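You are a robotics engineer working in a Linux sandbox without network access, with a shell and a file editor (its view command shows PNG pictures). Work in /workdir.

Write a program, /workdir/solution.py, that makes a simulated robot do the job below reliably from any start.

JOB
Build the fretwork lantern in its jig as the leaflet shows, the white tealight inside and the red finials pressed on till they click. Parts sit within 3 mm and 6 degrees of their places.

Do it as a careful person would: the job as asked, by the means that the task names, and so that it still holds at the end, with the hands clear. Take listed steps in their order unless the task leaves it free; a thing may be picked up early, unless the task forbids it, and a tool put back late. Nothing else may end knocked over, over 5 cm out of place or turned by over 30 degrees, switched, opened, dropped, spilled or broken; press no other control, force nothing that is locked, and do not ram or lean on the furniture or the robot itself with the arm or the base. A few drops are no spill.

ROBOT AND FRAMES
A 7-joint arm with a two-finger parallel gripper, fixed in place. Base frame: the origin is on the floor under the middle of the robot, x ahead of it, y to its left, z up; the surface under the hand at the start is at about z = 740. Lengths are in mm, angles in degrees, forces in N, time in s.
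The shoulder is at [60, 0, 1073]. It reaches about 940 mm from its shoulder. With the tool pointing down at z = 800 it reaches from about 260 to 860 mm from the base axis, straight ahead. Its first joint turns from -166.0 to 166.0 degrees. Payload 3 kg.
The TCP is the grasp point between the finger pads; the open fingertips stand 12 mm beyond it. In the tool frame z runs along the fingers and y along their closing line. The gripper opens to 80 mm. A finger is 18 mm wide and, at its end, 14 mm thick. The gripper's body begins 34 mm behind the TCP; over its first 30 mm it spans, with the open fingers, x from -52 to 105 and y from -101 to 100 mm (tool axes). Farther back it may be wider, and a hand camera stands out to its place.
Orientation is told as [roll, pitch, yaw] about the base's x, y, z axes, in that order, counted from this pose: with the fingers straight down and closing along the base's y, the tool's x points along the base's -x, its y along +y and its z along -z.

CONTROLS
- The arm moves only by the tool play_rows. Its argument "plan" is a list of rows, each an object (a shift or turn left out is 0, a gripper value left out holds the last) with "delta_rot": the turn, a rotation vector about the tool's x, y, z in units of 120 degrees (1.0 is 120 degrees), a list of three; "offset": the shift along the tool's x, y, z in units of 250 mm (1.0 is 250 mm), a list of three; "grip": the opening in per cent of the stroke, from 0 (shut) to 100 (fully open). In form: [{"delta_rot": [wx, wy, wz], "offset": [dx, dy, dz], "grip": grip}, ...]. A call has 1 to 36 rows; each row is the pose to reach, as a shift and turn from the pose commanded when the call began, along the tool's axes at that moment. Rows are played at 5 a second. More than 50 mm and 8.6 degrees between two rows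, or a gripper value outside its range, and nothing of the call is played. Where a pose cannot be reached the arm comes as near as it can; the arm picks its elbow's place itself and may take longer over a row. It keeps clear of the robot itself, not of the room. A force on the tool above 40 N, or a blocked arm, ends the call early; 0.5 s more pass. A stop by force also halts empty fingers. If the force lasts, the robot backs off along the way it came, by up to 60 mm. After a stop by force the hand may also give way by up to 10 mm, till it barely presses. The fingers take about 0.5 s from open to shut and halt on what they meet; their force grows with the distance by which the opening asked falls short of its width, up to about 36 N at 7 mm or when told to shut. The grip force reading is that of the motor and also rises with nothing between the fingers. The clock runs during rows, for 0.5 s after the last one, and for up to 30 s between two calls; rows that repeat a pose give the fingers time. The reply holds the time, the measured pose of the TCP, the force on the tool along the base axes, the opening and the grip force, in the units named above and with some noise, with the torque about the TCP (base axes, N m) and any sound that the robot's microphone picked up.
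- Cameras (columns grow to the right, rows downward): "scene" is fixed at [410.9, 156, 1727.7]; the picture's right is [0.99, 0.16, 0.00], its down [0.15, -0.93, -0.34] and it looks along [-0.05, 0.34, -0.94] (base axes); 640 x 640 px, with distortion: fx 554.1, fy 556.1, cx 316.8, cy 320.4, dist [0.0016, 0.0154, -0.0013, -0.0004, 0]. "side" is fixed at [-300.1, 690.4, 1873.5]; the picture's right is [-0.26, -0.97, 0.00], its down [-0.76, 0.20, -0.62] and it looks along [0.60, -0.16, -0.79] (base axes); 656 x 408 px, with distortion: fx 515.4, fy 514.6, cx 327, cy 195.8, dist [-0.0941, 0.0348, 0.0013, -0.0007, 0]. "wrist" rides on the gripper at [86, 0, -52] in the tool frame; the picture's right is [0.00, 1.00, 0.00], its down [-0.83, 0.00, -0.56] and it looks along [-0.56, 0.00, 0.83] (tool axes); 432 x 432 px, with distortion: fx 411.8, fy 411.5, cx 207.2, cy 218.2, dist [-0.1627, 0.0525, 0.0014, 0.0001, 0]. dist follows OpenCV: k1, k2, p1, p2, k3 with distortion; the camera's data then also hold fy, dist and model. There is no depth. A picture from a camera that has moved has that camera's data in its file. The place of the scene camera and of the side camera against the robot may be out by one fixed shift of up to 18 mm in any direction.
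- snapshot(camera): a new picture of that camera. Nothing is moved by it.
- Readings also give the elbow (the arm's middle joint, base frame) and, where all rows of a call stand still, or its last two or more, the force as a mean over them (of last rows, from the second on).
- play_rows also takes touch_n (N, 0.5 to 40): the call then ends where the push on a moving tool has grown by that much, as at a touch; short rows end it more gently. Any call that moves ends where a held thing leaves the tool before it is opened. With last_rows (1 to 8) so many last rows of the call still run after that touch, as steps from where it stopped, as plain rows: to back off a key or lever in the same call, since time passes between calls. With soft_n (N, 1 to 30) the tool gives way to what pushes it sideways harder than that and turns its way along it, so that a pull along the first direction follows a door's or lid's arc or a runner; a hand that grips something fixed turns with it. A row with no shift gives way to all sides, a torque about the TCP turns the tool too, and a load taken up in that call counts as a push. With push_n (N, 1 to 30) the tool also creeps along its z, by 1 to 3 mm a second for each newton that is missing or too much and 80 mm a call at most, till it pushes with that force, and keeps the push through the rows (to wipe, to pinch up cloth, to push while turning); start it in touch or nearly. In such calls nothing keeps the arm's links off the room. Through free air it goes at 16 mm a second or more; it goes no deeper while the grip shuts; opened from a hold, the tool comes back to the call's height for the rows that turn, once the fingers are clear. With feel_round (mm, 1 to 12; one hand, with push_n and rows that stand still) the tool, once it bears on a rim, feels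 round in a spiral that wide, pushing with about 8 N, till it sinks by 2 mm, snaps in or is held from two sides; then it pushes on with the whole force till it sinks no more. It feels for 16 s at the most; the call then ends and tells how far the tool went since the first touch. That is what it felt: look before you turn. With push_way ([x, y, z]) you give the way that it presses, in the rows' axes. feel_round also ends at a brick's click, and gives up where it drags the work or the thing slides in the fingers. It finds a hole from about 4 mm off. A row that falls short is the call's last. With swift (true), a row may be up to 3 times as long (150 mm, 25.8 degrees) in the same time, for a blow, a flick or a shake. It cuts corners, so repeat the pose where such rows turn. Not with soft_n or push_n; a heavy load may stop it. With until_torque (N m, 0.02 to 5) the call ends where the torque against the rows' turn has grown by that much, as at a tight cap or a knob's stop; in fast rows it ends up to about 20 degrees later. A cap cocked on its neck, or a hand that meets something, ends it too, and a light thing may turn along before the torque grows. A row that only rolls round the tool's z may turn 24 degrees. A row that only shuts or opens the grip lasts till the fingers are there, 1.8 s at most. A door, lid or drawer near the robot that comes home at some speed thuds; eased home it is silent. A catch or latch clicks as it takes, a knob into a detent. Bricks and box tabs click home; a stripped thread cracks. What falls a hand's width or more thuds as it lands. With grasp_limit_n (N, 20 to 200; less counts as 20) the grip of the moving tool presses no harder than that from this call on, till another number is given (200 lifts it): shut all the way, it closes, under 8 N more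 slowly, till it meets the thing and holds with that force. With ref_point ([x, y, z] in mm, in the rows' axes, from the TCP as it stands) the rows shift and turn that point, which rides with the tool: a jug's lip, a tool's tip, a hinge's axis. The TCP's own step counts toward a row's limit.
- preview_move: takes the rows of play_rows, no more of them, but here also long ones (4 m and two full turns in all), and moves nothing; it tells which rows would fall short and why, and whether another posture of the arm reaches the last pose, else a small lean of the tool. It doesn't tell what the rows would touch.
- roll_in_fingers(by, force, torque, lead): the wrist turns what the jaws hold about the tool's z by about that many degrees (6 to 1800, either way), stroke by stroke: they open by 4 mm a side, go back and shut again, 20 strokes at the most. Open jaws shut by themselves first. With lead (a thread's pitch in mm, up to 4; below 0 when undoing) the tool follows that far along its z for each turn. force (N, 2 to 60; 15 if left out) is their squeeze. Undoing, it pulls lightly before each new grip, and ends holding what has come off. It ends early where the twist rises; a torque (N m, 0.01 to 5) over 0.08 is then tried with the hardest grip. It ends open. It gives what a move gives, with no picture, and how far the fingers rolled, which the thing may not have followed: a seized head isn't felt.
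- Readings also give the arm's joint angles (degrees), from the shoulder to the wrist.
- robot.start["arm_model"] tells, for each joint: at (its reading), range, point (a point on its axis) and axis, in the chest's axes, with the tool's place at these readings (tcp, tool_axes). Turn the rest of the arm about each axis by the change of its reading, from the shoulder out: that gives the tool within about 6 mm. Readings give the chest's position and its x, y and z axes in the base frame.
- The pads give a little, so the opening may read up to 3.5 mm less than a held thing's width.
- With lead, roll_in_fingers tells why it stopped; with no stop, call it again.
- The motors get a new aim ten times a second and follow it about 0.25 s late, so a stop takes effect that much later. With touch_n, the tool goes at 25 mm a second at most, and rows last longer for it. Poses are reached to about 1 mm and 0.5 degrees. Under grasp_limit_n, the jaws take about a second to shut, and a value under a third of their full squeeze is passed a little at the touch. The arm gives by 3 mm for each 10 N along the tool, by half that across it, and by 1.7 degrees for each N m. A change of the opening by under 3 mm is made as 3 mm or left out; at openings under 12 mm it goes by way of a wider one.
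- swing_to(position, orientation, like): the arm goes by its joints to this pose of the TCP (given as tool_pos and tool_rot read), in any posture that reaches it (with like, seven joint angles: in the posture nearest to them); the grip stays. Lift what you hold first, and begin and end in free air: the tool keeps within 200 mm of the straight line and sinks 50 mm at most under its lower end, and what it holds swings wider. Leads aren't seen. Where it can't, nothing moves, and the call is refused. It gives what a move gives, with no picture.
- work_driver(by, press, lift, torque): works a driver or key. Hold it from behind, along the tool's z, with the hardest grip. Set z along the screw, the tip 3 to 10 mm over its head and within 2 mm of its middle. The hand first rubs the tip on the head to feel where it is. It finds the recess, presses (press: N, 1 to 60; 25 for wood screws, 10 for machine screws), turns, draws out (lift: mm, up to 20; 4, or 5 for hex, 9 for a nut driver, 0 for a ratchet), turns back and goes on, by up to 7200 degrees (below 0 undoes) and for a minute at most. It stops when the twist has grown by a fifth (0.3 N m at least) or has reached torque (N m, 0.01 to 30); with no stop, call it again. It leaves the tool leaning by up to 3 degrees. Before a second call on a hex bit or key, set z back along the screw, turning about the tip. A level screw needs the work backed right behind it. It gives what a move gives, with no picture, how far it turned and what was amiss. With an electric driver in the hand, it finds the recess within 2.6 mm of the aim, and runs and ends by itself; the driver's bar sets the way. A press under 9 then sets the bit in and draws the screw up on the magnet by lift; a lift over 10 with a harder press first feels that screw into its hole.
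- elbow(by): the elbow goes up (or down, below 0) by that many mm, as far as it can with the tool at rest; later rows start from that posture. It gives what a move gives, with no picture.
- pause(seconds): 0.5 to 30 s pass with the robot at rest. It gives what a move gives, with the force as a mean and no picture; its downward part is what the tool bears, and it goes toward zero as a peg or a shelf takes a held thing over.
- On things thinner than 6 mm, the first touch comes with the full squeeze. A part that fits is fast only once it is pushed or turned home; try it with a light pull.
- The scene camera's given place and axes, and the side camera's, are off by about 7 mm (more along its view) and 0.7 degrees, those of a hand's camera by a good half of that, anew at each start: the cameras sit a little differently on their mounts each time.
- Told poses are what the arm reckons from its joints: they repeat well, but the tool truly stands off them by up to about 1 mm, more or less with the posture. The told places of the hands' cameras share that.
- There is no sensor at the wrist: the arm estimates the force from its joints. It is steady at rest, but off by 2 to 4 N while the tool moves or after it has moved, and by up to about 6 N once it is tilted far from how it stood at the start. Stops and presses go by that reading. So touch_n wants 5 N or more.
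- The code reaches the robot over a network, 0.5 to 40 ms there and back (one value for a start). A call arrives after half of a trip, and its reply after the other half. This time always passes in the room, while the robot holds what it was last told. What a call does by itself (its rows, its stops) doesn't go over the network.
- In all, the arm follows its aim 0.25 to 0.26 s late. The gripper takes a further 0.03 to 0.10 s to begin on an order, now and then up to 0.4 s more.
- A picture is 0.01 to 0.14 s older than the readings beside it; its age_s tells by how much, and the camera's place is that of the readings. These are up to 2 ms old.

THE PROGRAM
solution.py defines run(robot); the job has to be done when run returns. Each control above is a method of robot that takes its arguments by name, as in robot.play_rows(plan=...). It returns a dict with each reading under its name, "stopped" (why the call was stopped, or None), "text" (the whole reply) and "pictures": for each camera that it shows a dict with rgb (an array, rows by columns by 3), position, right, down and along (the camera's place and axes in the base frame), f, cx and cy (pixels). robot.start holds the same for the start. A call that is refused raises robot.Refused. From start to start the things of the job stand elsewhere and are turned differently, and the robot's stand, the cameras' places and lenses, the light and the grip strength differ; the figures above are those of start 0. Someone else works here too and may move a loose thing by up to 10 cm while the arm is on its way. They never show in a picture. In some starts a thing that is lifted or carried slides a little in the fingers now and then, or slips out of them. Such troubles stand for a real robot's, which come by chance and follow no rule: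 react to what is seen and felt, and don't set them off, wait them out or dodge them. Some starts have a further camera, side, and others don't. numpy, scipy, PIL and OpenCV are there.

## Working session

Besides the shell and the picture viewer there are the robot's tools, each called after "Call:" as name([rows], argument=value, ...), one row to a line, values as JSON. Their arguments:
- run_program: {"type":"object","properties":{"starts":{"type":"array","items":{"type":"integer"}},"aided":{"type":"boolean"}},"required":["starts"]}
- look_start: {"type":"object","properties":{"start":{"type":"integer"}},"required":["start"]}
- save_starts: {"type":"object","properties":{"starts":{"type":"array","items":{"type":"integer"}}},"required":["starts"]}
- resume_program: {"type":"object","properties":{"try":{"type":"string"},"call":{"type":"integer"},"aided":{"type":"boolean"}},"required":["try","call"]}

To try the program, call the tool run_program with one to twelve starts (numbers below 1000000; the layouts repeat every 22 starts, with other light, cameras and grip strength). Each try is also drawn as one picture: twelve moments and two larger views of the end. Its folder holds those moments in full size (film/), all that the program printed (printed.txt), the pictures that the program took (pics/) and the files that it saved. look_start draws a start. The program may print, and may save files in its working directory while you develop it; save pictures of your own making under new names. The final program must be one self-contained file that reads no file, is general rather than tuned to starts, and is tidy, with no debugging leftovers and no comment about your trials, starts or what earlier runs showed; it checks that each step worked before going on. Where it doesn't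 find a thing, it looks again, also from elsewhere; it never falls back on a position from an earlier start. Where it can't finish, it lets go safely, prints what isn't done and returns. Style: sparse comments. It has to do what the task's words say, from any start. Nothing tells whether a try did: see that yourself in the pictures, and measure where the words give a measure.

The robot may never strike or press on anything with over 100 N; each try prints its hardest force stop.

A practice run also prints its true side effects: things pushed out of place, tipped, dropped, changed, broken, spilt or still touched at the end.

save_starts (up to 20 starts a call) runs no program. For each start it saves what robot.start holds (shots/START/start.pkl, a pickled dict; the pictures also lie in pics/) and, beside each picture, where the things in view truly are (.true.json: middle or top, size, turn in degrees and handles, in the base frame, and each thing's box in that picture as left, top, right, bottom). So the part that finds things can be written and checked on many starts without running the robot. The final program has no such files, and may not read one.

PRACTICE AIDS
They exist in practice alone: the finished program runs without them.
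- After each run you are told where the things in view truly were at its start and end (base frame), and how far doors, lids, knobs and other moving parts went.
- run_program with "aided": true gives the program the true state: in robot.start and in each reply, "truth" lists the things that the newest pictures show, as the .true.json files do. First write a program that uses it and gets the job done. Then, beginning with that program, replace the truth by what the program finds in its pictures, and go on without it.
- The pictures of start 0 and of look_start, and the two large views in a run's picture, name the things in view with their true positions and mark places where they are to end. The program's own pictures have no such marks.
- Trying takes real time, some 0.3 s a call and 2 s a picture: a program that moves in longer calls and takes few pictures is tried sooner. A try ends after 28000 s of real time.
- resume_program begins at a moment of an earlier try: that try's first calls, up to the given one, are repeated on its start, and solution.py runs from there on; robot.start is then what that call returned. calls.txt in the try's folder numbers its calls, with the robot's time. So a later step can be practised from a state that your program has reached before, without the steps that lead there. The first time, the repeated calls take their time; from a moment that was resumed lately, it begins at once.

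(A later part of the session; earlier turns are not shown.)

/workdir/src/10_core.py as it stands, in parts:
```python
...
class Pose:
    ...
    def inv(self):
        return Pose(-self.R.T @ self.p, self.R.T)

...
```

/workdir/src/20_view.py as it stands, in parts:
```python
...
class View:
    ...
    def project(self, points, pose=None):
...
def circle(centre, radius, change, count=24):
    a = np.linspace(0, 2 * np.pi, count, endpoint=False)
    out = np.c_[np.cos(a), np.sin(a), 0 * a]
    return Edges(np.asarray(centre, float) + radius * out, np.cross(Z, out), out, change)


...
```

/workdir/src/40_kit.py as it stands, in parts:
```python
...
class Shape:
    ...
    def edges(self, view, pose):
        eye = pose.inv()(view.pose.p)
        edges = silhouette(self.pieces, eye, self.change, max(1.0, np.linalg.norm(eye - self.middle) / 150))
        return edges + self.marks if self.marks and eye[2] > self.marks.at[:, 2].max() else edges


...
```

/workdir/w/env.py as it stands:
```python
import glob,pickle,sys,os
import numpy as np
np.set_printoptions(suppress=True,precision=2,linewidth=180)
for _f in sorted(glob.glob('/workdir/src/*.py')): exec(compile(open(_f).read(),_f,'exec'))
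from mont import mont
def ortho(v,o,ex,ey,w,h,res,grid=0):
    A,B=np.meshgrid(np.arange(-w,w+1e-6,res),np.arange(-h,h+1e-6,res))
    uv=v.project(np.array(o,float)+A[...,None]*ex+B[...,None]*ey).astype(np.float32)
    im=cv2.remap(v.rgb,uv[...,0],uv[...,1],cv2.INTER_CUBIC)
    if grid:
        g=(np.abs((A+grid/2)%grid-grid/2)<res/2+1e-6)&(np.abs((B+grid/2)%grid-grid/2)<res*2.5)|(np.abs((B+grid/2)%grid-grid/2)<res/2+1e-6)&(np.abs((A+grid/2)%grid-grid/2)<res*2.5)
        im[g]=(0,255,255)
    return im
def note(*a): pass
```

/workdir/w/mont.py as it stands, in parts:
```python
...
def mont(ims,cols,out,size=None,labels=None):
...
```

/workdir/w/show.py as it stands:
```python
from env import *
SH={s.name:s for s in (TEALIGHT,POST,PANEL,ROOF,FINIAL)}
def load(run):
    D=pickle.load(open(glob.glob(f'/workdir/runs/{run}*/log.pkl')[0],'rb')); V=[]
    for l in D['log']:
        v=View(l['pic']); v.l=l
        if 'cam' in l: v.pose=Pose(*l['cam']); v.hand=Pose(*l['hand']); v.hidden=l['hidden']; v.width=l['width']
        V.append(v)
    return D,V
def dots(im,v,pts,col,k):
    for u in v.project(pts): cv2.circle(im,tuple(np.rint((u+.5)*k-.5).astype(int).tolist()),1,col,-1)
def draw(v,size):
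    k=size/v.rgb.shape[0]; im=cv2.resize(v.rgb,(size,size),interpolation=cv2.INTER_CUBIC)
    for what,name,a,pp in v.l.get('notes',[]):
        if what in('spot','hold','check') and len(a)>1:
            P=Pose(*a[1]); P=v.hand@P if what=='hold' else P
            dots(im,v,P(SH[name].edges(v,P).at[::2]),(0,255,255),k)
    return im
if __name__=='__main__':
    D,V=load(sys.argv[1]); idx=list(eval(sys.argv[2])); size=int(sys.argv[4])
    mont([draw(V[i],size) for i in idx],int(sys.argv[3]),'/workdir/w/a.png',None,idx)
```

Call:
run_program(starts=[0,2,3,5,6,7,8,9], aided=true)

```text
start 0: the program ran to its end; ended at 634 s after 509 calls; force stops 0; side effects: none; picture: runs/014_start0/film.png
truly, at the start (base frame, mm): white tealight middle [694.0, 299.0, 748.0], turned 72.0 degrees; lantern roof middle [386.0, 349.0, 755.0], turned -155.0 degrees; grooved post middle [298.0, 595.0, 815.0], turned -45.0 degrees; fretwork panel middle [213.0, 680.0, 794.0], turned -45.0 degrees; grooved post middle [337.0, 634.0, 815.0], turned 45.0 degrees; fretwork panel middle [252.0, 719.0, 794.0], turned -45.0 degrees; grooved post middle [377.0, 674.0, 815.0], turned 45.0 degrees; fretwork panel middle [292.0, 759.0, 794.0], turned -45.0 degrees; grooved post middle [416.0, 713.0, 815.0], turned -45.0 degrees; fretwork panel middle [332.0, 798.0, 794.0], turned -45.0 degrees; red finial middle [506.0, 663.0, 750.0], turned -91.0 degrees; red finial middle [727.0, 419.0, 750.0], turned -39.0 degrees; red finial middle [694.0, 491.0, 750.0], turned 142.0 degrees; red finial middle [746.0, 456.0, 750.0], turned 116.0 degrees
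truly, at the end (base frame, mm): white tealight middle [478.0, 533.0, 763.0], turned 97.0 degrees; lantern roof middle [478.0, 534.0, 877.0], turned -135.0 degrees; grooved post middle [410.0, 534.0, 815.0], turned -45.0 degrees; fretwork panel middle [444.0, 569.0, 812.0], turned -135.0 degrees; grooved post middle [478.0, 602.0, 814.0], turned -135.0 degrees; fretwork panel middle [443.0, 500.0, 812.0], turned -45.0 degrees; grooved post middle [478.0, 466.0, 814.0], turned 45.0 degrees; fretwork panel middle [512.0, 568.0, 812.0], turned -45.0 degrees; grooved post middle [546.0, 534.0, 815.0], turned 135.0 degrees; fretwork panel middle [512.0, 500.0, 812.0], turned 45.0 degrees; red finial middle [478.0, 466.0, 885.0], turned -75.0 degrees; red finial middle [478.0, 602.0, 885.0], turned -166.0 degrees; red finial middle [546.0, 534.0, 885.0], turned -64.0 degrees; red finial middle [410.0, 534.0, 885.0], turned -134.0 degrees
clock 634.4 real 481

start 2: the program ran to its end; ended at 553 s after 451 calls; force stops 0; side effects: ln finial3 is still touched; picture: runs/014_start2/film.png
truly, at the start (base frame, mm): white tealight middle [711.0, -270.0, 748.0], turned 115.0 degrees; lantern roof middle [517.0, -303.0, 755.0], turned 109.0 degrees; grooved post middle [581.0, 60.0, 815.0], turned -90.0 degrees; fretwork panel middle [581.0, 180.0, 794.0], turned -90.0 degrees; grooved post middle [637.0, 60.0, 815.0], turned 0.0 degrees; fretwork panel middle [637.0, 180.0, 794.0], turned -90.0 degrees; grooved post middle [693.0, 60.0, 815.0], turned 0.0 degrees; fretwork panel middle [693.0, 180.0, 794.0], turned -90.0 degrees; grooved post middle [749.0, 60.0, 815.0], turned -90.0 degrees; fretwork panel middle [749.0, 180.0, 794.0],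 turned -90.0 degrees; red finial middle [558.0, -35.0, 750.0], turned -146.0 degrees; red finial middle [760.0, -366.0, 750.0], turned 37.0 degrees; red finial middle [569.0, -442.0, 750.0], turned 141.0 degrees; red finial middle [744.0, -429.0, 750.0], turned -165.0 degrees
truly, at the end (base frame, mm): white tealight middle [665.0, -110.0, 763.0], turned 112.0 degrees; lantern roof middle [665.0, -110.0, 877.0], turned 90.0 degrees; grooved post middle [617.0, -62.0, 814.0], turned -90.0 degrees; fretwork panel middle [666.0, -62.0, 812.0], turned 180.0 degrees; grooved post middle [714.0, -62.0, 815.0], turned 180.0 degrees; fretwork panel middle [617.0, -110.0, 812.0], turned -90.0 degrees; grooved post middle [617.0, -158.0, 815.0], turned 0.0 degrees; fretwork panel middle [714.0, -110.0, 812.0], turned -90.0 degrees; grooved post middle [713.0, -158.0, 815.0], turned 90.0 degrees; fretwork panel middle [665.0, -158.0, 812.0], turned 180.0 degrees; red finial middle [617.0, -158.0, 885.0], turned -135.0 degrees; red finial middle [714.0, -62.0, 885.0], turned -32.0 degrees; red finial middle [713.0, -158.0, 885.0], turned -93.0 degrees; red finial middle [617.0, -63.0, 897.0], turned -148.0 degrees; lantern base middle [665.0, -110.0, 751.0], turned -90.0 degrees; leaflet middle [942.0, 4.0, 873.0], turned -91.0 degrees
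"solution.py", line 1132, in persist
    return step()
  File "solution.py", line 1098, in set_finials
    part = next((part for part in self.bench.waiting(FINIAL) if self.build_in(part, goals, 12)), None)
  File "solution.py", line 1098, in <genexpr>
    part = next((part for part in self.bench.waiting(FINIAL) if self.build_in(part, goals, 12)), None)
                                                                ~~~~~~~~~~~~~^^^^^^^^^^^^^^^^^
  File "solution.py", line 1022, in build_in
    raise Trouble(f"the {part.shape.name} does not go in")
<run_path>.Trouble: the finial does not go in

clock 553.5 real 409

start 3: the program ran to its end; ended at 599 s after 471 calls; force stops 0; side effects: none; picture: runs/014_start3/film.png
truly, at the start (base frame, mm): white tealight middle [867.0, -153.0, 748.0], turned -66.0 degrees; lantern roof middle [678.0, -155.0, 755.0], turned -176.0 degrees; grooved post middle [581.0, 260.0, 815.0], turned -90.0 degrees; fretwork panel middle [581.0, 380.0, 794.0], turned -90.0 degrees; grooved post middle [637.0, 260.0, 815.0], turned 0.0 degrees; fretwork panel middle [637.0, 380.0, 794.0], turned -90.0 degrees; grooved post middle [693.0, 260.0, 815.0], turned 0.0 degrees; fretwork panel middle [693.0, 380.0, 794.0], turned -90.0 degrees; grooved post middle [749.0, 260.0, 815.0], turned -90.0 degrees; fretwork panel middle [749.0, 380.0, 794.0], turned -90.0 degrees; red finial middle [787.0, -227.0, 750.0], turned 71.0 degrees; red finial middle [522.0, 11.0, 750.0], turned -43.0 degrees; red finial middle [837.0, -256.0, 750.0], turned -172.0 degrees; red finial middle [645.0, -11.0, 750.0], turned -148.0 degrees; lantern base middle [665.0, 90.0, 751.0], turned -90.0 degrees
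truly, at the end (base frame, mm): white tealight middle [665.0, 90.0, 763.0], turned -61.0 degrees; lantern roof middle [665.0, 90.0, 877.0], turned 180.0 degrees; grooved post middle [618.0, 138.0, 815.0], turned -90.0 degrees; fretwork panel middle [666.0, 139.0, 812.0], turned 180.0 degrees; grooved post middle [714.0, 138.0, 814.0], turned 179.0 degrees; fretwork panel middle [617.0, 90.0, 812.0], turned -91.0 degrees; grooved post middle [617.0, 43.0, 814.0], turned -1.0 degrees; fretwork panel middle [714.0, 90.0, 812.0], turned -91.0 degrees; grooved post middle [713.0, 42.0, 815.0], turned 89.0 degrees; fretwork panel middle [665.0, 42.0, 812.0], turned 180.0 degrees; red finial middle [713.0, 42.0, 885.0], turned -56.0 degrees; red finial middle [714.0, 138.0, 885.0], turned -57.0 degrees; red finial middle [618.0, 138.0, 885.0], turned -150.0 degrees; red finial middle [617.0, 43.0, 885.0], turned -153.0 degrees
clock 599.1 real 439

start 5: the program ran to its end; ended at 614 s after 493 calls; force stops 0; side effects: none; picture: runs/014_start5/film.png
truly, at the start (base frame, mm): white tealight middle [699.0, -334.0, 748.0], turned -98.0 degrees; lantern roof middle [512.0, 23.0, 755.0], turned 29.0 degrees; grooved post middle [631.0, 160.0, 815.0], turned -90.0 degrees; fretwork panel middle [631.0, 280.0, 794.0], turned -90.0 degrees; grooved post middle [687.0, 160.0, 815.0], turned 0.0 degrees; fretwork panel middle [687.0, 280.0, 794.0], turned -90.0 degrees; grooved post middle [743.0, 160.0, 815.0], turned 0.0 degrees; fretwork panel middle [743.0, 280.0, 794.0], turned -90.0 degrees; grooved post middle [799.0, 160.0, 815.0], turned -90.0 degrees; fretwork panel middle [799.0, 280.0, 794.0], turned -90.0 degrees; red finial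 middle [804.0, -240.0, 750.0], turned 24.0 degrees; red finial middle [822.0, 102.0, 750.0], turned 177.0 degrees; red finial middle [690.0, -111.0, 750.0], turned -10.0 degrees; red finial middle [889.0, -279.0, 750.0], turned -57.0 degrees
truly, at the end (base frame, mm): white tealight middle [715.0, -10.0, 763.0], turned -60.0 degrees; lantern roof middle [715.0, -10.0, 877.0], turned 0.0 degrees; grooved post middle [667.0, 38.0, 815.0], turned -90.0 degrees; fretwork panel middle [716.0, 38.0, 812.0], turned 180.0 degrees; grooved post middle [763.0, 38.0, 814.0], turned 179.0 degrees; fretwork panel middle [667.0, -10.0, 812.0], turned -90.0 degrees; grooved post middle [667.0, -58.0, 814.0], turned 0.0 degrees; fretwork panel middle [763.0, -10.0, 812.0], turned -90.0 degrees; grooved post middle [763.0, -58.0, 815.0], turned 90.0 degrees; fretwork panel middle [715.0, -58.0, 812.0], turned -180.0 degrees; red finial middle [668.0, 38.0, 885.0], turned -152.0 degrees; red finial middle [667.0, -58.0, 885.0], turned -151.0 degrees; red finial middle [763.0, -58.0, 885.0], turned -108.0 degrees; red finial middle [763.0, 38.0, 885.0], turned 119.0 degrees
clock 613.7 real 444

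start 6: the program ran to its end; ended at 314 s after 264 calls; force stops 0; side effects: ln panel2 is still touched; picture: runs/014_start6/film.png
truly, at the start (base frame, mm): white tealight middle [888.0, -290.0, 748.0], turned -87.0 degrees; lantern roof middle [535.0, -259.0, 755.0], turned -57.0 degrees; grooved post middle [581.0, 210.0, 815.0], turned -90.0 degrees; fretwork panel middle [581.0, 330.0, 794.0], turned -90.0 degrees; grooved post middle [637.0, 210.0, 815.0], turned 0.0 degrees; fretwork panel middle [637.0, 330.0, 794.0], turned -90.0 degrees; grooved post middle [693.0, 210.0, 815.0], turned 0.0 degrees; fretwork panel middle [693.0, 330.0, 794.0], turned -90.0 degrees; grooved post middle [749.0, 210.0, 815.0], turned -90.0 degrees; fretwork panel middle [749.0, 330.0, 794.0], turned -90.0 degrees; red finial middle [763.0, -104.0, 750.0], turned -139.0 degrees; red finial middle [658.0, -95.0, 750.0], turned -161.0 degrees; red finial middle [721.0, -277.0, 750.0], turned 145.0 degrees; red finial middle [606.0, -75.0, 750.0], turned 91.0 degrees
truly, at the end (base frame, mm): white tealight middle [666.0, 40.0, 763.0], turned -60.0 degrees; lantern roof middle [535.0, -259.0, 755.0], turned -57.0 degrees; grooved post middle [617.0, 88.0, 814.0], turned -90.0 degrees; fretwork panel middle [581.0, 330.0, 794.0], turned -90.0 degrees; grooved post middle [713.0, 88.0, 814.0], turned 179.0 degrees; fretwork panel middle [637.0, 330.0, 794.0], turned -90.0 degrees; grooved post middle [617.0, -8.0, 814.0], turned 0.0 degrees; fretwork panel middle [713.0, 40.0, 812.0], turned -90.0 degrees; grooved post middle [713.0, -8.0, 814.0], turned 91.0 degrees; fretwork panel middle [665.0, -8.0, 812.0], turned 180.0 degrees; red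 finial middle [763.0, -104.0, 750.0], turned -139.0 degrees; red finial middle [658.0, -95.0, 750.0], turned -161.0 degrees; red finial middle [721.0, -277.0, 750.0], turned 145.0 degrees; red finial middle [606.0, -75.0, 750.0], turned 91.0 degrees; lantern base middle [665.0, 40.0, 751.0], turned -90.0 degrees; leaflet middle [937.0, 123.0, 873.0], turned -93.0 degrees
y: _run(robot)
         ~~~~^^^^^^^
  File "solution.py", line 1144, in run
    builder.persist(step)
    ~~~~~~~~~~~~~~~^^^^^^
  File "solution.py", line 1132, in persist
    return step()
  File "solution.py", line 1059, in set_panels
    self.build_in(panel, self.places(Rz(yaw) @ vec(SPAN, 0, BASE_TOP), [yaw + 90, yaw - 90]), POST_HEIGHT)
    ~~~~~~~~~~~~~^^^^^^^^^^^^^^^^^^^^^^^^^^^^^^^^^^^^^^^^^^^^^^^^^^^^^^^^^^^^^^^^^^^^^^^^^^^^^^^^^^^^^^^^^
  File "solution.py", line 1022, in build_in
    raise Trouble(f"the {part.shape.name} does not go in")
<run_path>.Trouble: the panel does not go in

clock 314.1 real 225

start 7: the program ran to its end; ended at 336 s after 287 calls; force stops 0; side effects: ln panel1 is still touched; picture: runs/014_start7/film.png
truly, at the start (base frame, mm): white tealight middle [702.0, -378.0, 748.0], turned 68.0 degrees; lantern roof middle [430.0, -162.0, 755.0], turned 3.0 degrees; grooved post middle [581.0, 110.0, 815.0], turned -90.0 degrees; fretwork panel middle [581.0, 230.0, 794.0], turned -90.0 degrees; grooved post middle [637.0, 110.0, 815.0], turned 0.0 degrees; fretwork panel middle [637.0, 230.0, 794.0], turned -90.0 degrees; grooved post middle [693.0, 110.0, 815.0], turned 0.0 degrees; fretwork panel middle [693.0, 230.0, 794.0], turned -90.0 degrees; grooved post middle [749.0, 110.0, 815.0], turned -90.0 degrees; fretwork panel middle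 [749.0, 230.0, 794.0], turned -90.0 degrees; red finial middle [655.0, -224.0, 750.0], turned 65.0 degrees; red finial middle [790.0, 52.0, 750.0], turned 34.0 degrees; red finial middle [539.0, -426.0, 750.0], turned 59.0 degrees; red finial middle [773.0, -141.0, 750.0], turned -12.0 degrees; lantern base middle [665.0, -60.0, 751.0], turned -90.0 degrees
truly, at the end (base frame, mm): white tealight middle [665.0, -60.0, 763.0], turned 105.0 degrees; lantern roof middle [430.0, -162.0, 755.0], turned 3.0 degrees; grooved post middle [618.0, -10.0, 815.0], turned -90.0 degrees; fretwork panel middle [581.0, 230.0, 794.0], turned -90.0 degrees; grooved post middle [714.0, -12.0, 814.0], turned 179.0 degrees; fretwork panel middle [618.0, -58.0, 812.0], turned -90.0 degrees; grooved post middle [618.0, -107.0, 815.0], turned 0.0 degrees; fretwork panel middle [713.0, -60.0, 812.0], turned -91.0 degrees; grooved post middle [713.0, -108.0, 814.0], turned 91.0 degrees; fretwork panel middle [665.0, -107.0, 812.0], turned 180.0 degrees; red finial middle [655.0, -224.0, 750.0], turned 65.0 degrees; red finial middle [451.0, -21.0, 750.0], turned -175.0 degrees; red finial middle [539.0, -426.0, 750.0], turned 59.0 degrees; red finial middle [739.0, -201.0, 750.0], turned -25.0 degrees; lantern base middle [665.0, -59.0, 751.0], turned -90.0 degrees; leaflet middle [939.0, -60.0, 873.0], turned -90.0 degrees
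y: _run(robot)
         ~~~~^^^^^^^
  File "solution.py", line 1144, in run
    builder.persist(step)
    ~~~~~~~~~~~~~~~^^^^^^
  File "solution.py", line 1132, in persist
    return step()
  File "solution.py", line 1059, in set_panels
    self.build_in(panel, self.places(Rz(yaw) @ vec(SPAN, 0, BASE_TOP), [yaw + 90, yaw - 90]), POST_HEIGHT)
    ~~~~~~~~~~~~~^^^^^^^^^^^^^^^^^^^^^^^^^^^^^^^^^^^^^^^^^^^^^^^^^^^^^^^^^^^^^^^^^^^^^^^^^^^^^^^^^^^^^^^^^
  File "solution.py", line 1022, in build_in
    raise Trouble(f"the {part.shape.name} does not go in")
<run_path>.Trouble: the panel does not go in

clock 336.1 real 254

start 8: the program ran to its end; ended at 261 s after 217 calls; force stops 0; side effects: ln panel2 is still touched; picture: runs/014_start8/film.png
truly, at the start (base frame, mm): white tealight middle [901.0, -231.0, 748.0], turned 4.0 degrees; lantern roof middle [621.0, -167.0, 755.0], turned -87.0 degrees; grooved post middle [581.0, 210.0, 815.0], turned -90.0 degrees; fretwork panel middle [581.0, 330.0, 794.0], turned -90.0 degrees; grooved post middle [637.0, 210.0, 815.0], turned 0.0 degrees; fretwork panel middle [637.0, 330.0, 794.0], turned -90.0 degrees; grooved post middle [693.0, 210.0, 815.0], turned 0.0 degrees; fretwork panel middle [693.0, 330.0, 794.0], turned -90.0 degrees; grooved post middle [749.0, 210.0, 815.0], turned -90.0 degrees; fretwork panel middle [749.0, 330.0, 794.0], turned -90.0 degrees; red finial middle [752.0, -181.0, 750.0], turned -21.0 degrees; red finial middle [501.0, 48.0, 750.0], turned -91.0 degrees; red finial middle [752.0, -287.0, 750.0], turned 175.0 degrees; red finial middle [525.0, -24.0, 750.0], turned 127.0 degrees; lantern base middle [665.0, 40.0, 751.0], turned -90.0 degrees
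truly, at the end (base frame, mm): white tealight middle [665.0, 40.0, 763.0], turned -179.0 degrees; lantern roof middle [621.0, -167.0, 755.0], turned -87.0 degrees; grooved post middle [617.0, 88.0, 814.0], turned -89.0 degrees; fretwork panel middle [581.0, 330.0, 794.0], turned -90.0 degrees; grooved post middle [713.0, 88.0, 814.0], turned -180.0 degrees; fretwork panel middle [637.0, 330.0, 794.0], turned -90.0 degrees; grooved post middle [617.0, -8.0, 814.0], turned 0.0 degrees; fretwork panel middle [713.0, 40.0, 812.0], turned -90.0 degrees; grooved post middle [713.0, -8.0, 814.0], turned 90.0 degrees; fretwork panel middle [664.0, -8.0, 812.0], turned 180.0 degrees; red finial middle [752.0, -181.0, 750.0], turned -21.0 degrees; red finial middle [501.0, 48.0, 750.0], turned -91.0 degrees; red finial middle [752.0, -287.0, 750.0], turned 175.0 degrees; red finial middle [525.0, -24.0, 750.0], turned 127.0 degrees; lantern base middle [665.0, 40.0, 751.0], turned -90.0 degrees; leaflet middle [946.0, 95.0, 873.0], turned -90.0 degrees
y: _run(robot)
         ~~~~^^^^^^^
  File "solution.py", line 1144, in run
    builder.persist(step)
    ~~~~~~~~~~~~~~~^^^^^^
  File "solution.py", line 1132, in persist
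    return step()
  File "solution.py", line 1059, in set_panels
    self.build_in(panel, self.places(Rz(yaw) @ vec(SPAN, 0, BASE_TOP), [yaw + 90, yaw - 90]), POST_HEIGHT)
    ~~~~~~~~~~~~~^^^^^^^^^^^^^^^^^^^^^^^^^^^^^^^^^^^^^^^^^^^^^^^^^^^^^^^^^^^^^^^^^^^^^^^^^^^^^^^^^^^^^^^^^
  File "solution.py", line 1022, in build_in
    raise Trouble(f"the {part.shape.name} does not go in")
<run_path>.Trouble: the panel does not go in

clock 260.8 real 204

start 9: the program ran to its end; ended at 249 s after 211 calls; force stops 0; side effects: ln panel3 is still touched; picture: runs/014_start9/film.png
truly, at the start (base frame, mm): white tealight middle [628.0, -410.0, 748.0], turned 151.0 degrees; lantern roof middle [636.0, -275.0, 755.0], turned -7.0 degrees; grooved post middle [581.0, 110.0, 815.0], turned -90.0 degrees; fretwork panel middle [581.0, 230.0, 794.0], turned -90.0 degrees; grooved post middle [637.0, 110.0, 815.0], turned 0.0 degrees; fretwork panel middle [637.0, 230.0, 794.0], turned -90.0 degrees; grooved post middle [693.0, 110.0, 815.0], turned 0.0 degrees; fretwork panel middle [693.0, 230.0, 794.0], turned -90.0 degrees; grooved post middle [749.0, 110.0, 815.0], turned -90.0 degrees; fretwork panel middle [749.0, 230.0, 794.0], turned -90.0 degrees; red finial middle [794.0, -320.0, 750.0], turned 107.0 degrees; red finial middle [790.0, -14.0, 750.0], turned -8.0 degrees; red finial middle [746.0, -197.0, 750.0], turned -164.0 degrees; red finial middle [685.0, -396.0, 750.0], turned -16.0 degrees; lantern base middle [665.0, -60.0, 751.0], turned -90.0 degrees
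truly, at the end (base frame, mm): white tealight middle [665.0, -60.0, 763.0], turned 179.0 degrees; lantern roof middle [636.0, -275.0, 755.0], turned -7.0 degrees; grooved post middle [617.0, -12.0, 814.0], turned -90.0 degrees; fretwork panel middle [581.0, 230.0, 794.0], turned -90.0 degrees; grooved post middle [713.0, -11.0, 814.0], turned 179.0 degrees; fretwork panel middle [637.0, 230.0, 794.0], turned -90.0 degrees; grooved post middle [617.0, -108.0, 814.0], turned 0.0 degrees; fretwork panel middle [693.0, 230.0, 794.0], turned -90.0 degrees; grooved post middle [713.0, -108.0, 814.0], turned 92.0 degrees; fretwork panel middle [665.0, -108.0, 812.0], turned 180.0 degrees; red finial middle [794.0, -320.0, 750.0], turned 107.0 degrees; red finial middle [491.0, -135.0, 750.0], turned 179.0 degrees; red finial middle [746.0, -197.0, 750.0], turned -164.0 degrees; red finial middle [685.0, -396.0, 750.0], turned -16.0 degrees; lantern base middle [665.0, -60.0, 751.0], turned -90.0 degrees; leaflet middle [946.0, -95.0, 873.0], turned -92.0 degrees
y: _run(robot)
         ~~~~^^^^^^^
  File "solution.py", line 1144, in run
    builder.persist(step)
    ~~~~~~~~~~~~~~~^^^^^^
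  File "solution.py", line 1132, in persist
    return step()
  File "solution.py", line 1059, in set_panels
    self.build_in(panel, self.places(Rz(yaw) @ vec(SPAN, 0, BASE_TOP), [yaw + 90, yaw - 90]), POST_HEIGHT)
    ~~~~~~~~~~~~~^^^^^^^^^^^^^^^^^^^^^^^^^^^^^^^^^^^^^^^^^^^^^^^^^^^^^^^^^^^^^^^^^^^^^^^^^^^^^^^^^^^^^^^^^
  File "solution.py", line 1022, in build_in
    raise Trouble(f"the {part.shape.name} does not go in")
<run_path>.Trouble: the panel does not go in

clock 249.3 real 195
```

```bash
cd /workdir && cat > w/slides.py <<'EOF'
from show import *
def tpose(t,name):
    return np.array(t['centre']),t['tilt'],t['yaw']
def series(run):
    D,V=load(run); out=[]; cur=[]
    for i,v in enumerate(V):
        if v.l.get('held') and v.l.get('truth'):
            n=v.l['held']; t=[x for x in v.l['truth'] if n in x['name']]
            t=min(t,key=lambda x:np.linalg.norm(np.array(x['centre'])-v.hand.p),default=None)
            if t: cur.append((i,n,v.hand.inv()(t['centre']),t['tilt'],v.width,v.l['clock']))
        elif cur: out.append(cur); cur=[]
    if cur: out.append(cur)
    return D,V,out
if __name__=='__main__':
  for run in sys.argv[1:]:
    run=os.path.basename(run)+'/'; D,V,out=series(run[:-1]+'/../'+run[:-1]); print('==',run,len(out))
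    for c in out:
        d=[x[2]-c[0][2] for x in c]
        if max(np.abs(x).max() for x in d)>1.9 or (c[0][1]!='finial' and max(x[3] for x in c)>1) or (c[0][1]=='finial' and 2<c[-1][3]<88):
            print('  ',c[0][1],'#',c[0][0],' | '.join(f"{x.round(0).astype(int).tolist()} t{y[3]}" + (f" w{y[4]}" if abs(y[4]-c[0][4])>.6 else '') for x,y in zip(d[1:],c[1:])))
EOF
sed -i "s#glob.glob(f'/workdir/runs/{run}\*/log.pkl')\[0\]#sorted(glob.glob(f'/workdir/runs/{run}*/log.pkl'))[0]#" w/show.py; python3 w/slides.py runs/014_*; grep -E "MISHAP|REFUSED|lowered.*STOP" runs/014_*/notes.txt | sed 's/runs.014_//; s/notes.txt://; s/  */ /g' | cut -c1-150
```

```text
== 014_start0/ 18
== 014_start2/ 17
   finial # 105 [0, 1, 1] t105 | [0, 1, 0] t15
== 014_start3/ 17
== 014_start5/ 18
== 014_start6/ 8
   tealight # 15 [0, 1, 0] t0 | [2, 0, 5] t2 | [1, 0, 5] t0
   post # 25 [0, 0, 26] t0 w6.0 | [0, 0, 26] t0 w6.0
   panel # 64 [0, 0, 13] t0 | [0, 0, 13] t0
== 014_start7/ 9
   post # 31 [0, 0, 1] t0 | [1, 2, 0] t0 | [1, 2, 0] t0
   post # 43 [0, 0, 1] t0 | [2, 0, 1] t0 | [1, 0, 0] t0
   panel # 61 [0, -1, 1] t0 | [1, -1, 1] t1 | [0, -1, 3] t0
   panel # 67 [0, 0, 0] t0 | [-1, 0, 4] t0
== 014_start8/ 7
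   post # 22 [-1, 1, 1] t0 | [1, 2, 1] t0 | [1, 2, 0] t0
   panel # 52 [0, 0, 11] t1 | [0, 0, 12] t1
== 014_start9/ 7
   tealight # 12 [0, 0, 0] t0 | [0, 0, 5] t0 | [0, 0, 4] t0
   post # 24 [1, 0, 1] t0 | [0, 3, 1] t0 | [1, 3, 1] t0
   post # 36 [0, 0, 1] t0 | [3, 0, 1] t0 | [2, 0, 0] t0
   panel # 48 [0, -1, 0] t1 | [1, 1, 5] t0
start0/ 425.3 #82 REFUSED [ 24.2 6.8 6.2 136.4 75.4 29.1 64.9] [ 41.22 17.01 3.06 123.65 90.04 32.57 -124.15] z 935.9 F [0.5 0.2 2.3] 
start2/ 212.3 #44 lowered post [0.18 0.16 0.08] z 856.6 F [-0.4 -1.5 3.8] STOP
start2/ 382.8 #81 REFUSED [-14.4 -8.1 -0.9 154. 73. 35.7 56.6] [ -23.61 11.31 1.94 131.54 88.86 36.63 -127.97] z 935.2 F [ 2.6 -1.9 0.9] 
start2/ 553.5 #107 lowered finial [ 0.21 -0.51 5.68] z 895.1 F [ 2.6 -2.9 1.8] STOP
start3/ 248.0 #50 lowered panel [-0.01 -0.6 0.33] z 856.4 F [-0.9 0.2 -1.6] STOP
start3/ 339.1 #68 lowered panel [-0.67 -0.05 0.34] z 855.6 F [-1.3 -1.5 -1.8] STOP
start3/ 403.1 #81 REFUSED [-13.8 -2.5 -0.8 147.3 70.8 37.4 57.4] [ -1.42 8.08 1.13 135.9 95.97 33.1 -130.28] z 936.0 F [-4.3 -0.5 -0.3] 
start3/ 564.9 #106 REFUSED [-15.3 -5.4 0.9 148. 70.4 36. 62.6] [ 12.18 7.03 0.61 134.13 103.94 24.86 -127.44] z 954.7 F [ 0.2 2.6 -1.5] 
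start5/ 441.1 #85 REFUSED [-10.5 4.3 -2.5 138.7 57.6 32.2 73.3] [ -17.45 17.04 3.01 125.26 90.64 46.35 -133.87] z 936.2 F [-0.7 -0.8 -1.9] 
start6/ 79.5 #11 MISHAP the tealight is not between the fingers z 761.2 F [-2.3 -0.9 1.2] 
start6/ 114.1 #17 lowered tealight [0.63 0.05 2.89] z 779.1 F [ 0.3 -0.2 3.5] STOP
start6/ 137.3 #26 MISHAP the post slipped out of the fingers z 895.4 F [ 0.1 -0.5 0.4] 
start6/ 205.6 #42 lowered post [ 1.26 -0.31 0.28] z 856.3 F [0.1 0. 1.3] STOP
start6/ 314.1 #66 lowered panel [ 0.04 0.23 12.45] z 868.8 F [-0.3 -0.8 2.1] STOP
start7/ 107.2 #21 MISHAP the finial is not between the fingers z 752.7 F [-0.7 0.4 1.8] 
start7/ 226.6 #45 lowered post [-0.19 0.07 -0.47] z 856.2 F [-0.3 -0.1 1.9] STOP
start7/ 306.9 #63 lowered panel [ 1.07 -0.31 2.71] z 858.9 F [-1.4 0.2 2.3] STOP
start7/ 336.1 #69 lowered panel [ 1.43 -0.22 4.18] z 861.0 F [-0.2 0.9 3.3] STOP
start8/ 204.3 #42 lowered post [ 0.65 -0.16 -0. ] z 856.2 F [-0.9 0.9 0.2] STOP
start8/ 260.8 #54 lowered panel [ 0.38 0.53 11.26] z 866.5 F [-1.5 2.2 0.9] STOP
start9/ 82.7 #14 lowered tealight [-0.21 0. 2.72] z 777.5 F [-0.5 0.5 1.9] STOP
start9/ 222.6 #44 lowered post [ 0.68 0.97 -0.1 ] z 855.9 F [-0.1 1.9 1.9] STOP
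start9/ 249.3 #50 lowered panel [-0.42 0.11 4.25] z 860.0 F [-0.8 0.8 1.5] STOP
```

```bash
cd /workdir && cat > w/t2.py <<'EOF'
from show import *
ims=[];lab=[]
for run,idx in (('014_start6',(15,17,24,25,26,64,65,66)),('014_start2',(104,105,106,107,42,43,77,78))):
    D,V=load(run)
    for i in idx:
        v=V[i]; im=v.rgb.copy()
        if v.l.get('held'):
            P=v.hand@Pose(*v.l['hold']); dots(im,v,P(SH[v.l['held']].edges(v,P).at[::2]),(0,255,255),1)
        ims.append(im[40:,66:366]); lab.append(i)
mont(ims,6,'w/a.png',None,lab)
EOF
python3 w/t2.py
```

```text
Traceback (most recent call last):
  File "/workdir/w/t2.py", line 10, in <module>
    mont(ims,6,'w/a.png',None,lab)
    ~~~~^^^^^^^^^^^^^^^^^^^^^^^^^^
  File "/workdir/w/mont.py", line 10, in mont
    cv2.imwrite(out,np.vstack([np.hstack(r[i:i+cols]) for i in range(0,len(r),cols)])[:,:,::-1])
                               ~~~~~~~~~^^^^^^^^^^^^^
ValueError: all the input array dimensions except for the concatenation axis must match exactly, but along dimension 0, the array at index 0 has size 392 and the array at index 3 has size 600
```

View /workdir/w/a.png

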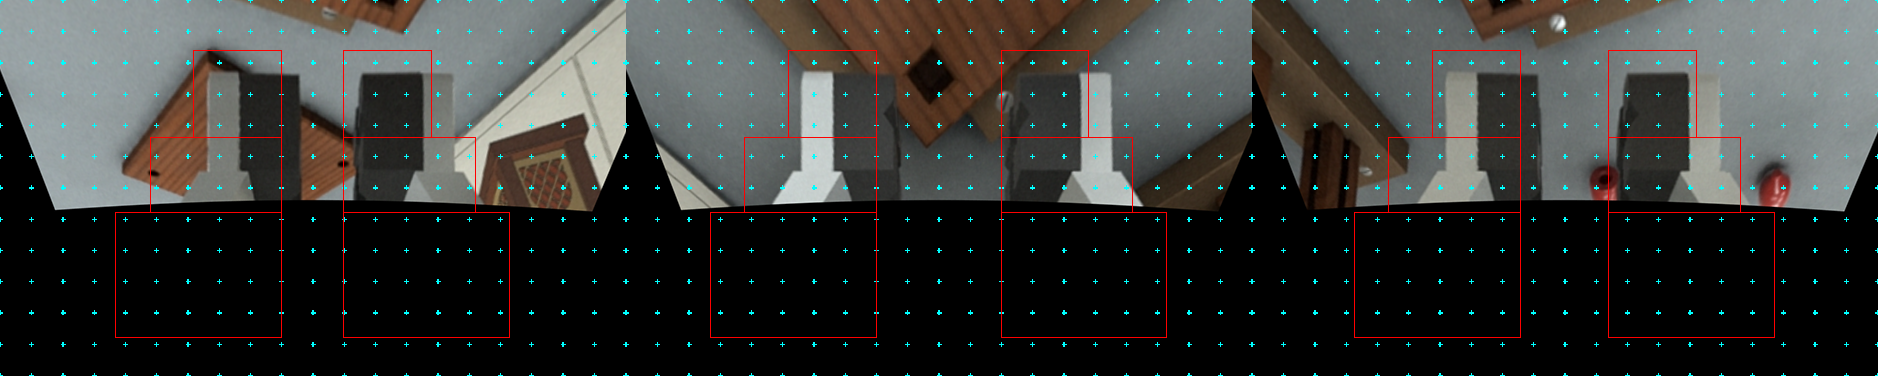

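```bash
cd /workdir && sed -i 's/(104,105,106,107,42,43,77,78)/(105,106,107,42,43,44,74,75)/; s/(15,17,24,25,26,64,65,66)/(15,17,25,26,64,65,66)/; s/im\[40:,66:366\]/im[40:432,66:366]/; s/mont(ims,6/mont(ims,5/' w/t2.py; python3 w/t2.py
```

```text
(no output)
```

View /workdir/w/a.png

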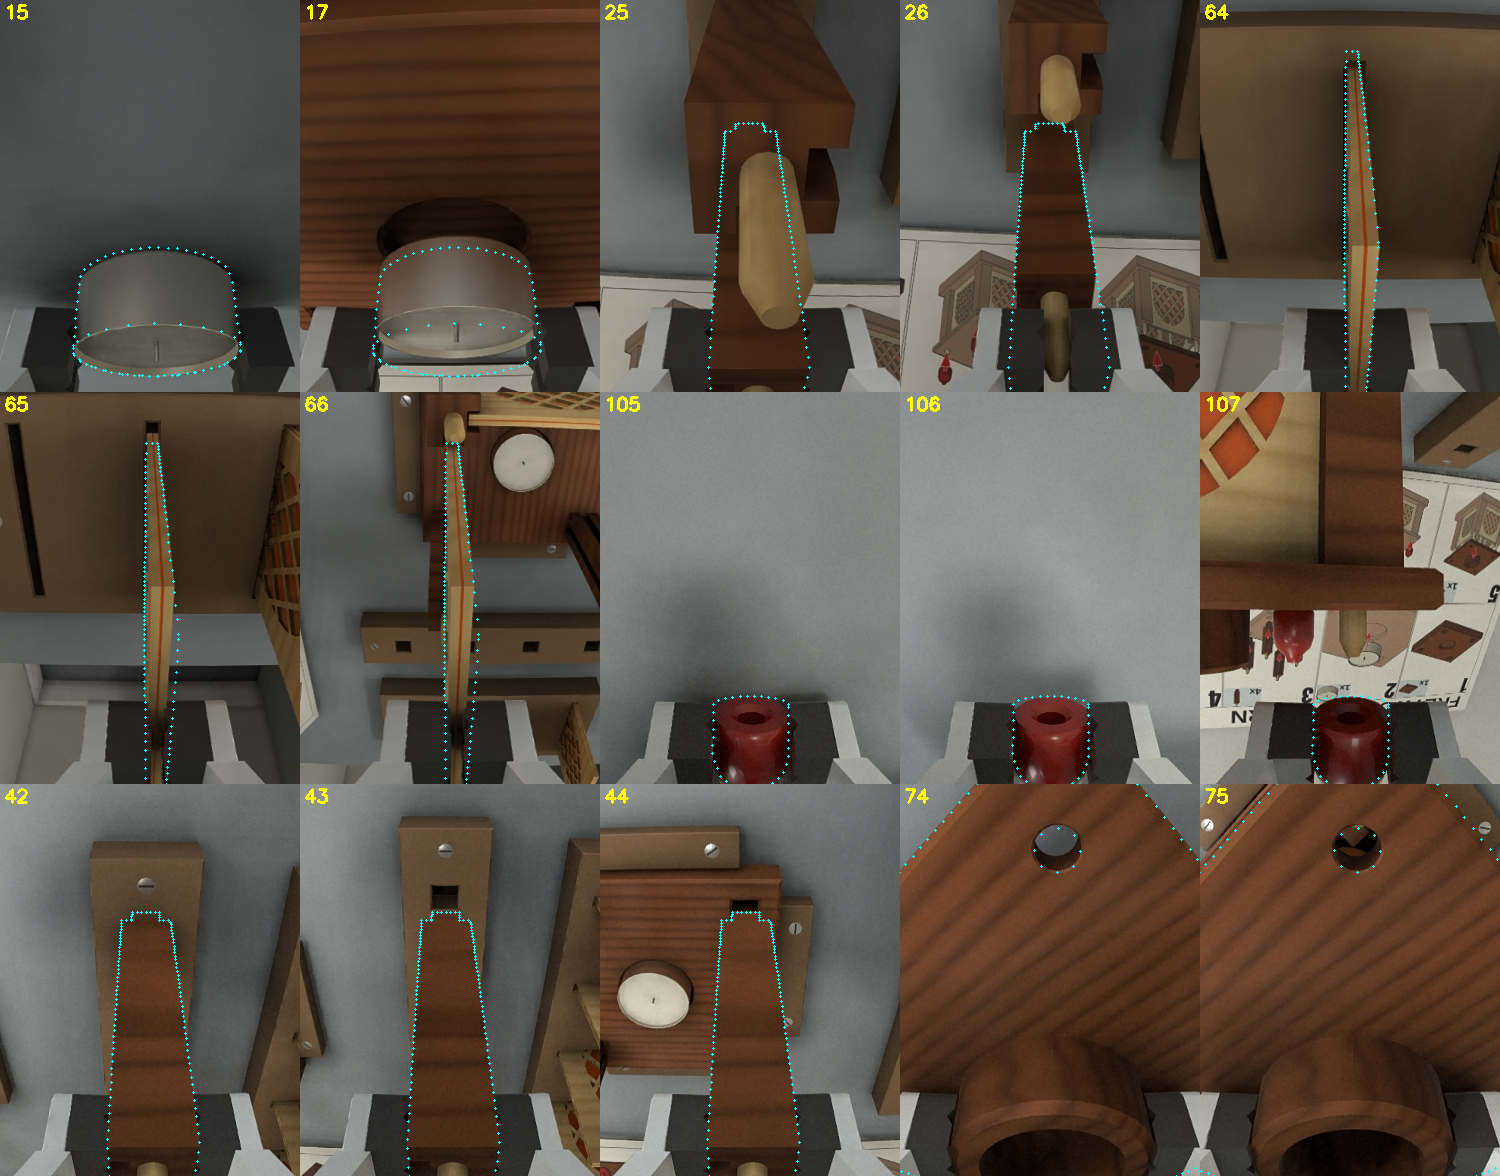

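```bash
cd /workdir && cat > w/t2.py <<'EOF'
from slides import *
ims=[];lab=[]
for run in ('014_start2','014_start3','014_start0'):
    D,V,S=series(run)
    for c in [c for c in S if c[0][1]=='finial' and len(c)>2][-4:]+[c for c in S if c[0][1]=='roof']:
        for x in (c[1],c[2]):
            v=V[x[0]]; k=2; im=cv2.resize(v.rgb[292:432,140:280],None,fx=k,fy=k,interpolation=cv2.INTER_CUBIC)
            im=(255*(im/255.)**.6).astype(np.uint8)
            P=v.hand@Pose(*v.l['hold'])
            pts=np.vstack([circle([0,0,0],9.7,0).at,circle([0,0,0],4,0,12).at]) if x[1]=='finial' else np.vstack([circle([0,0,30],22,0).at,circle([0,0,30],16,0).at])
            for u in v.project(P(pts)): cv2.circle(im,tuple(np.rint((u-(140,292)+.5)*k-.5).astype(int).tolist()),1,(0,255,255),-1)
            ims.append(im); lab.append(f"{x[0]} t{x[3]}")
mont(ims[:24],6,'w/a.png',None,lab)
EOF
python3 w/t2.py
```

```text
(no output)
```

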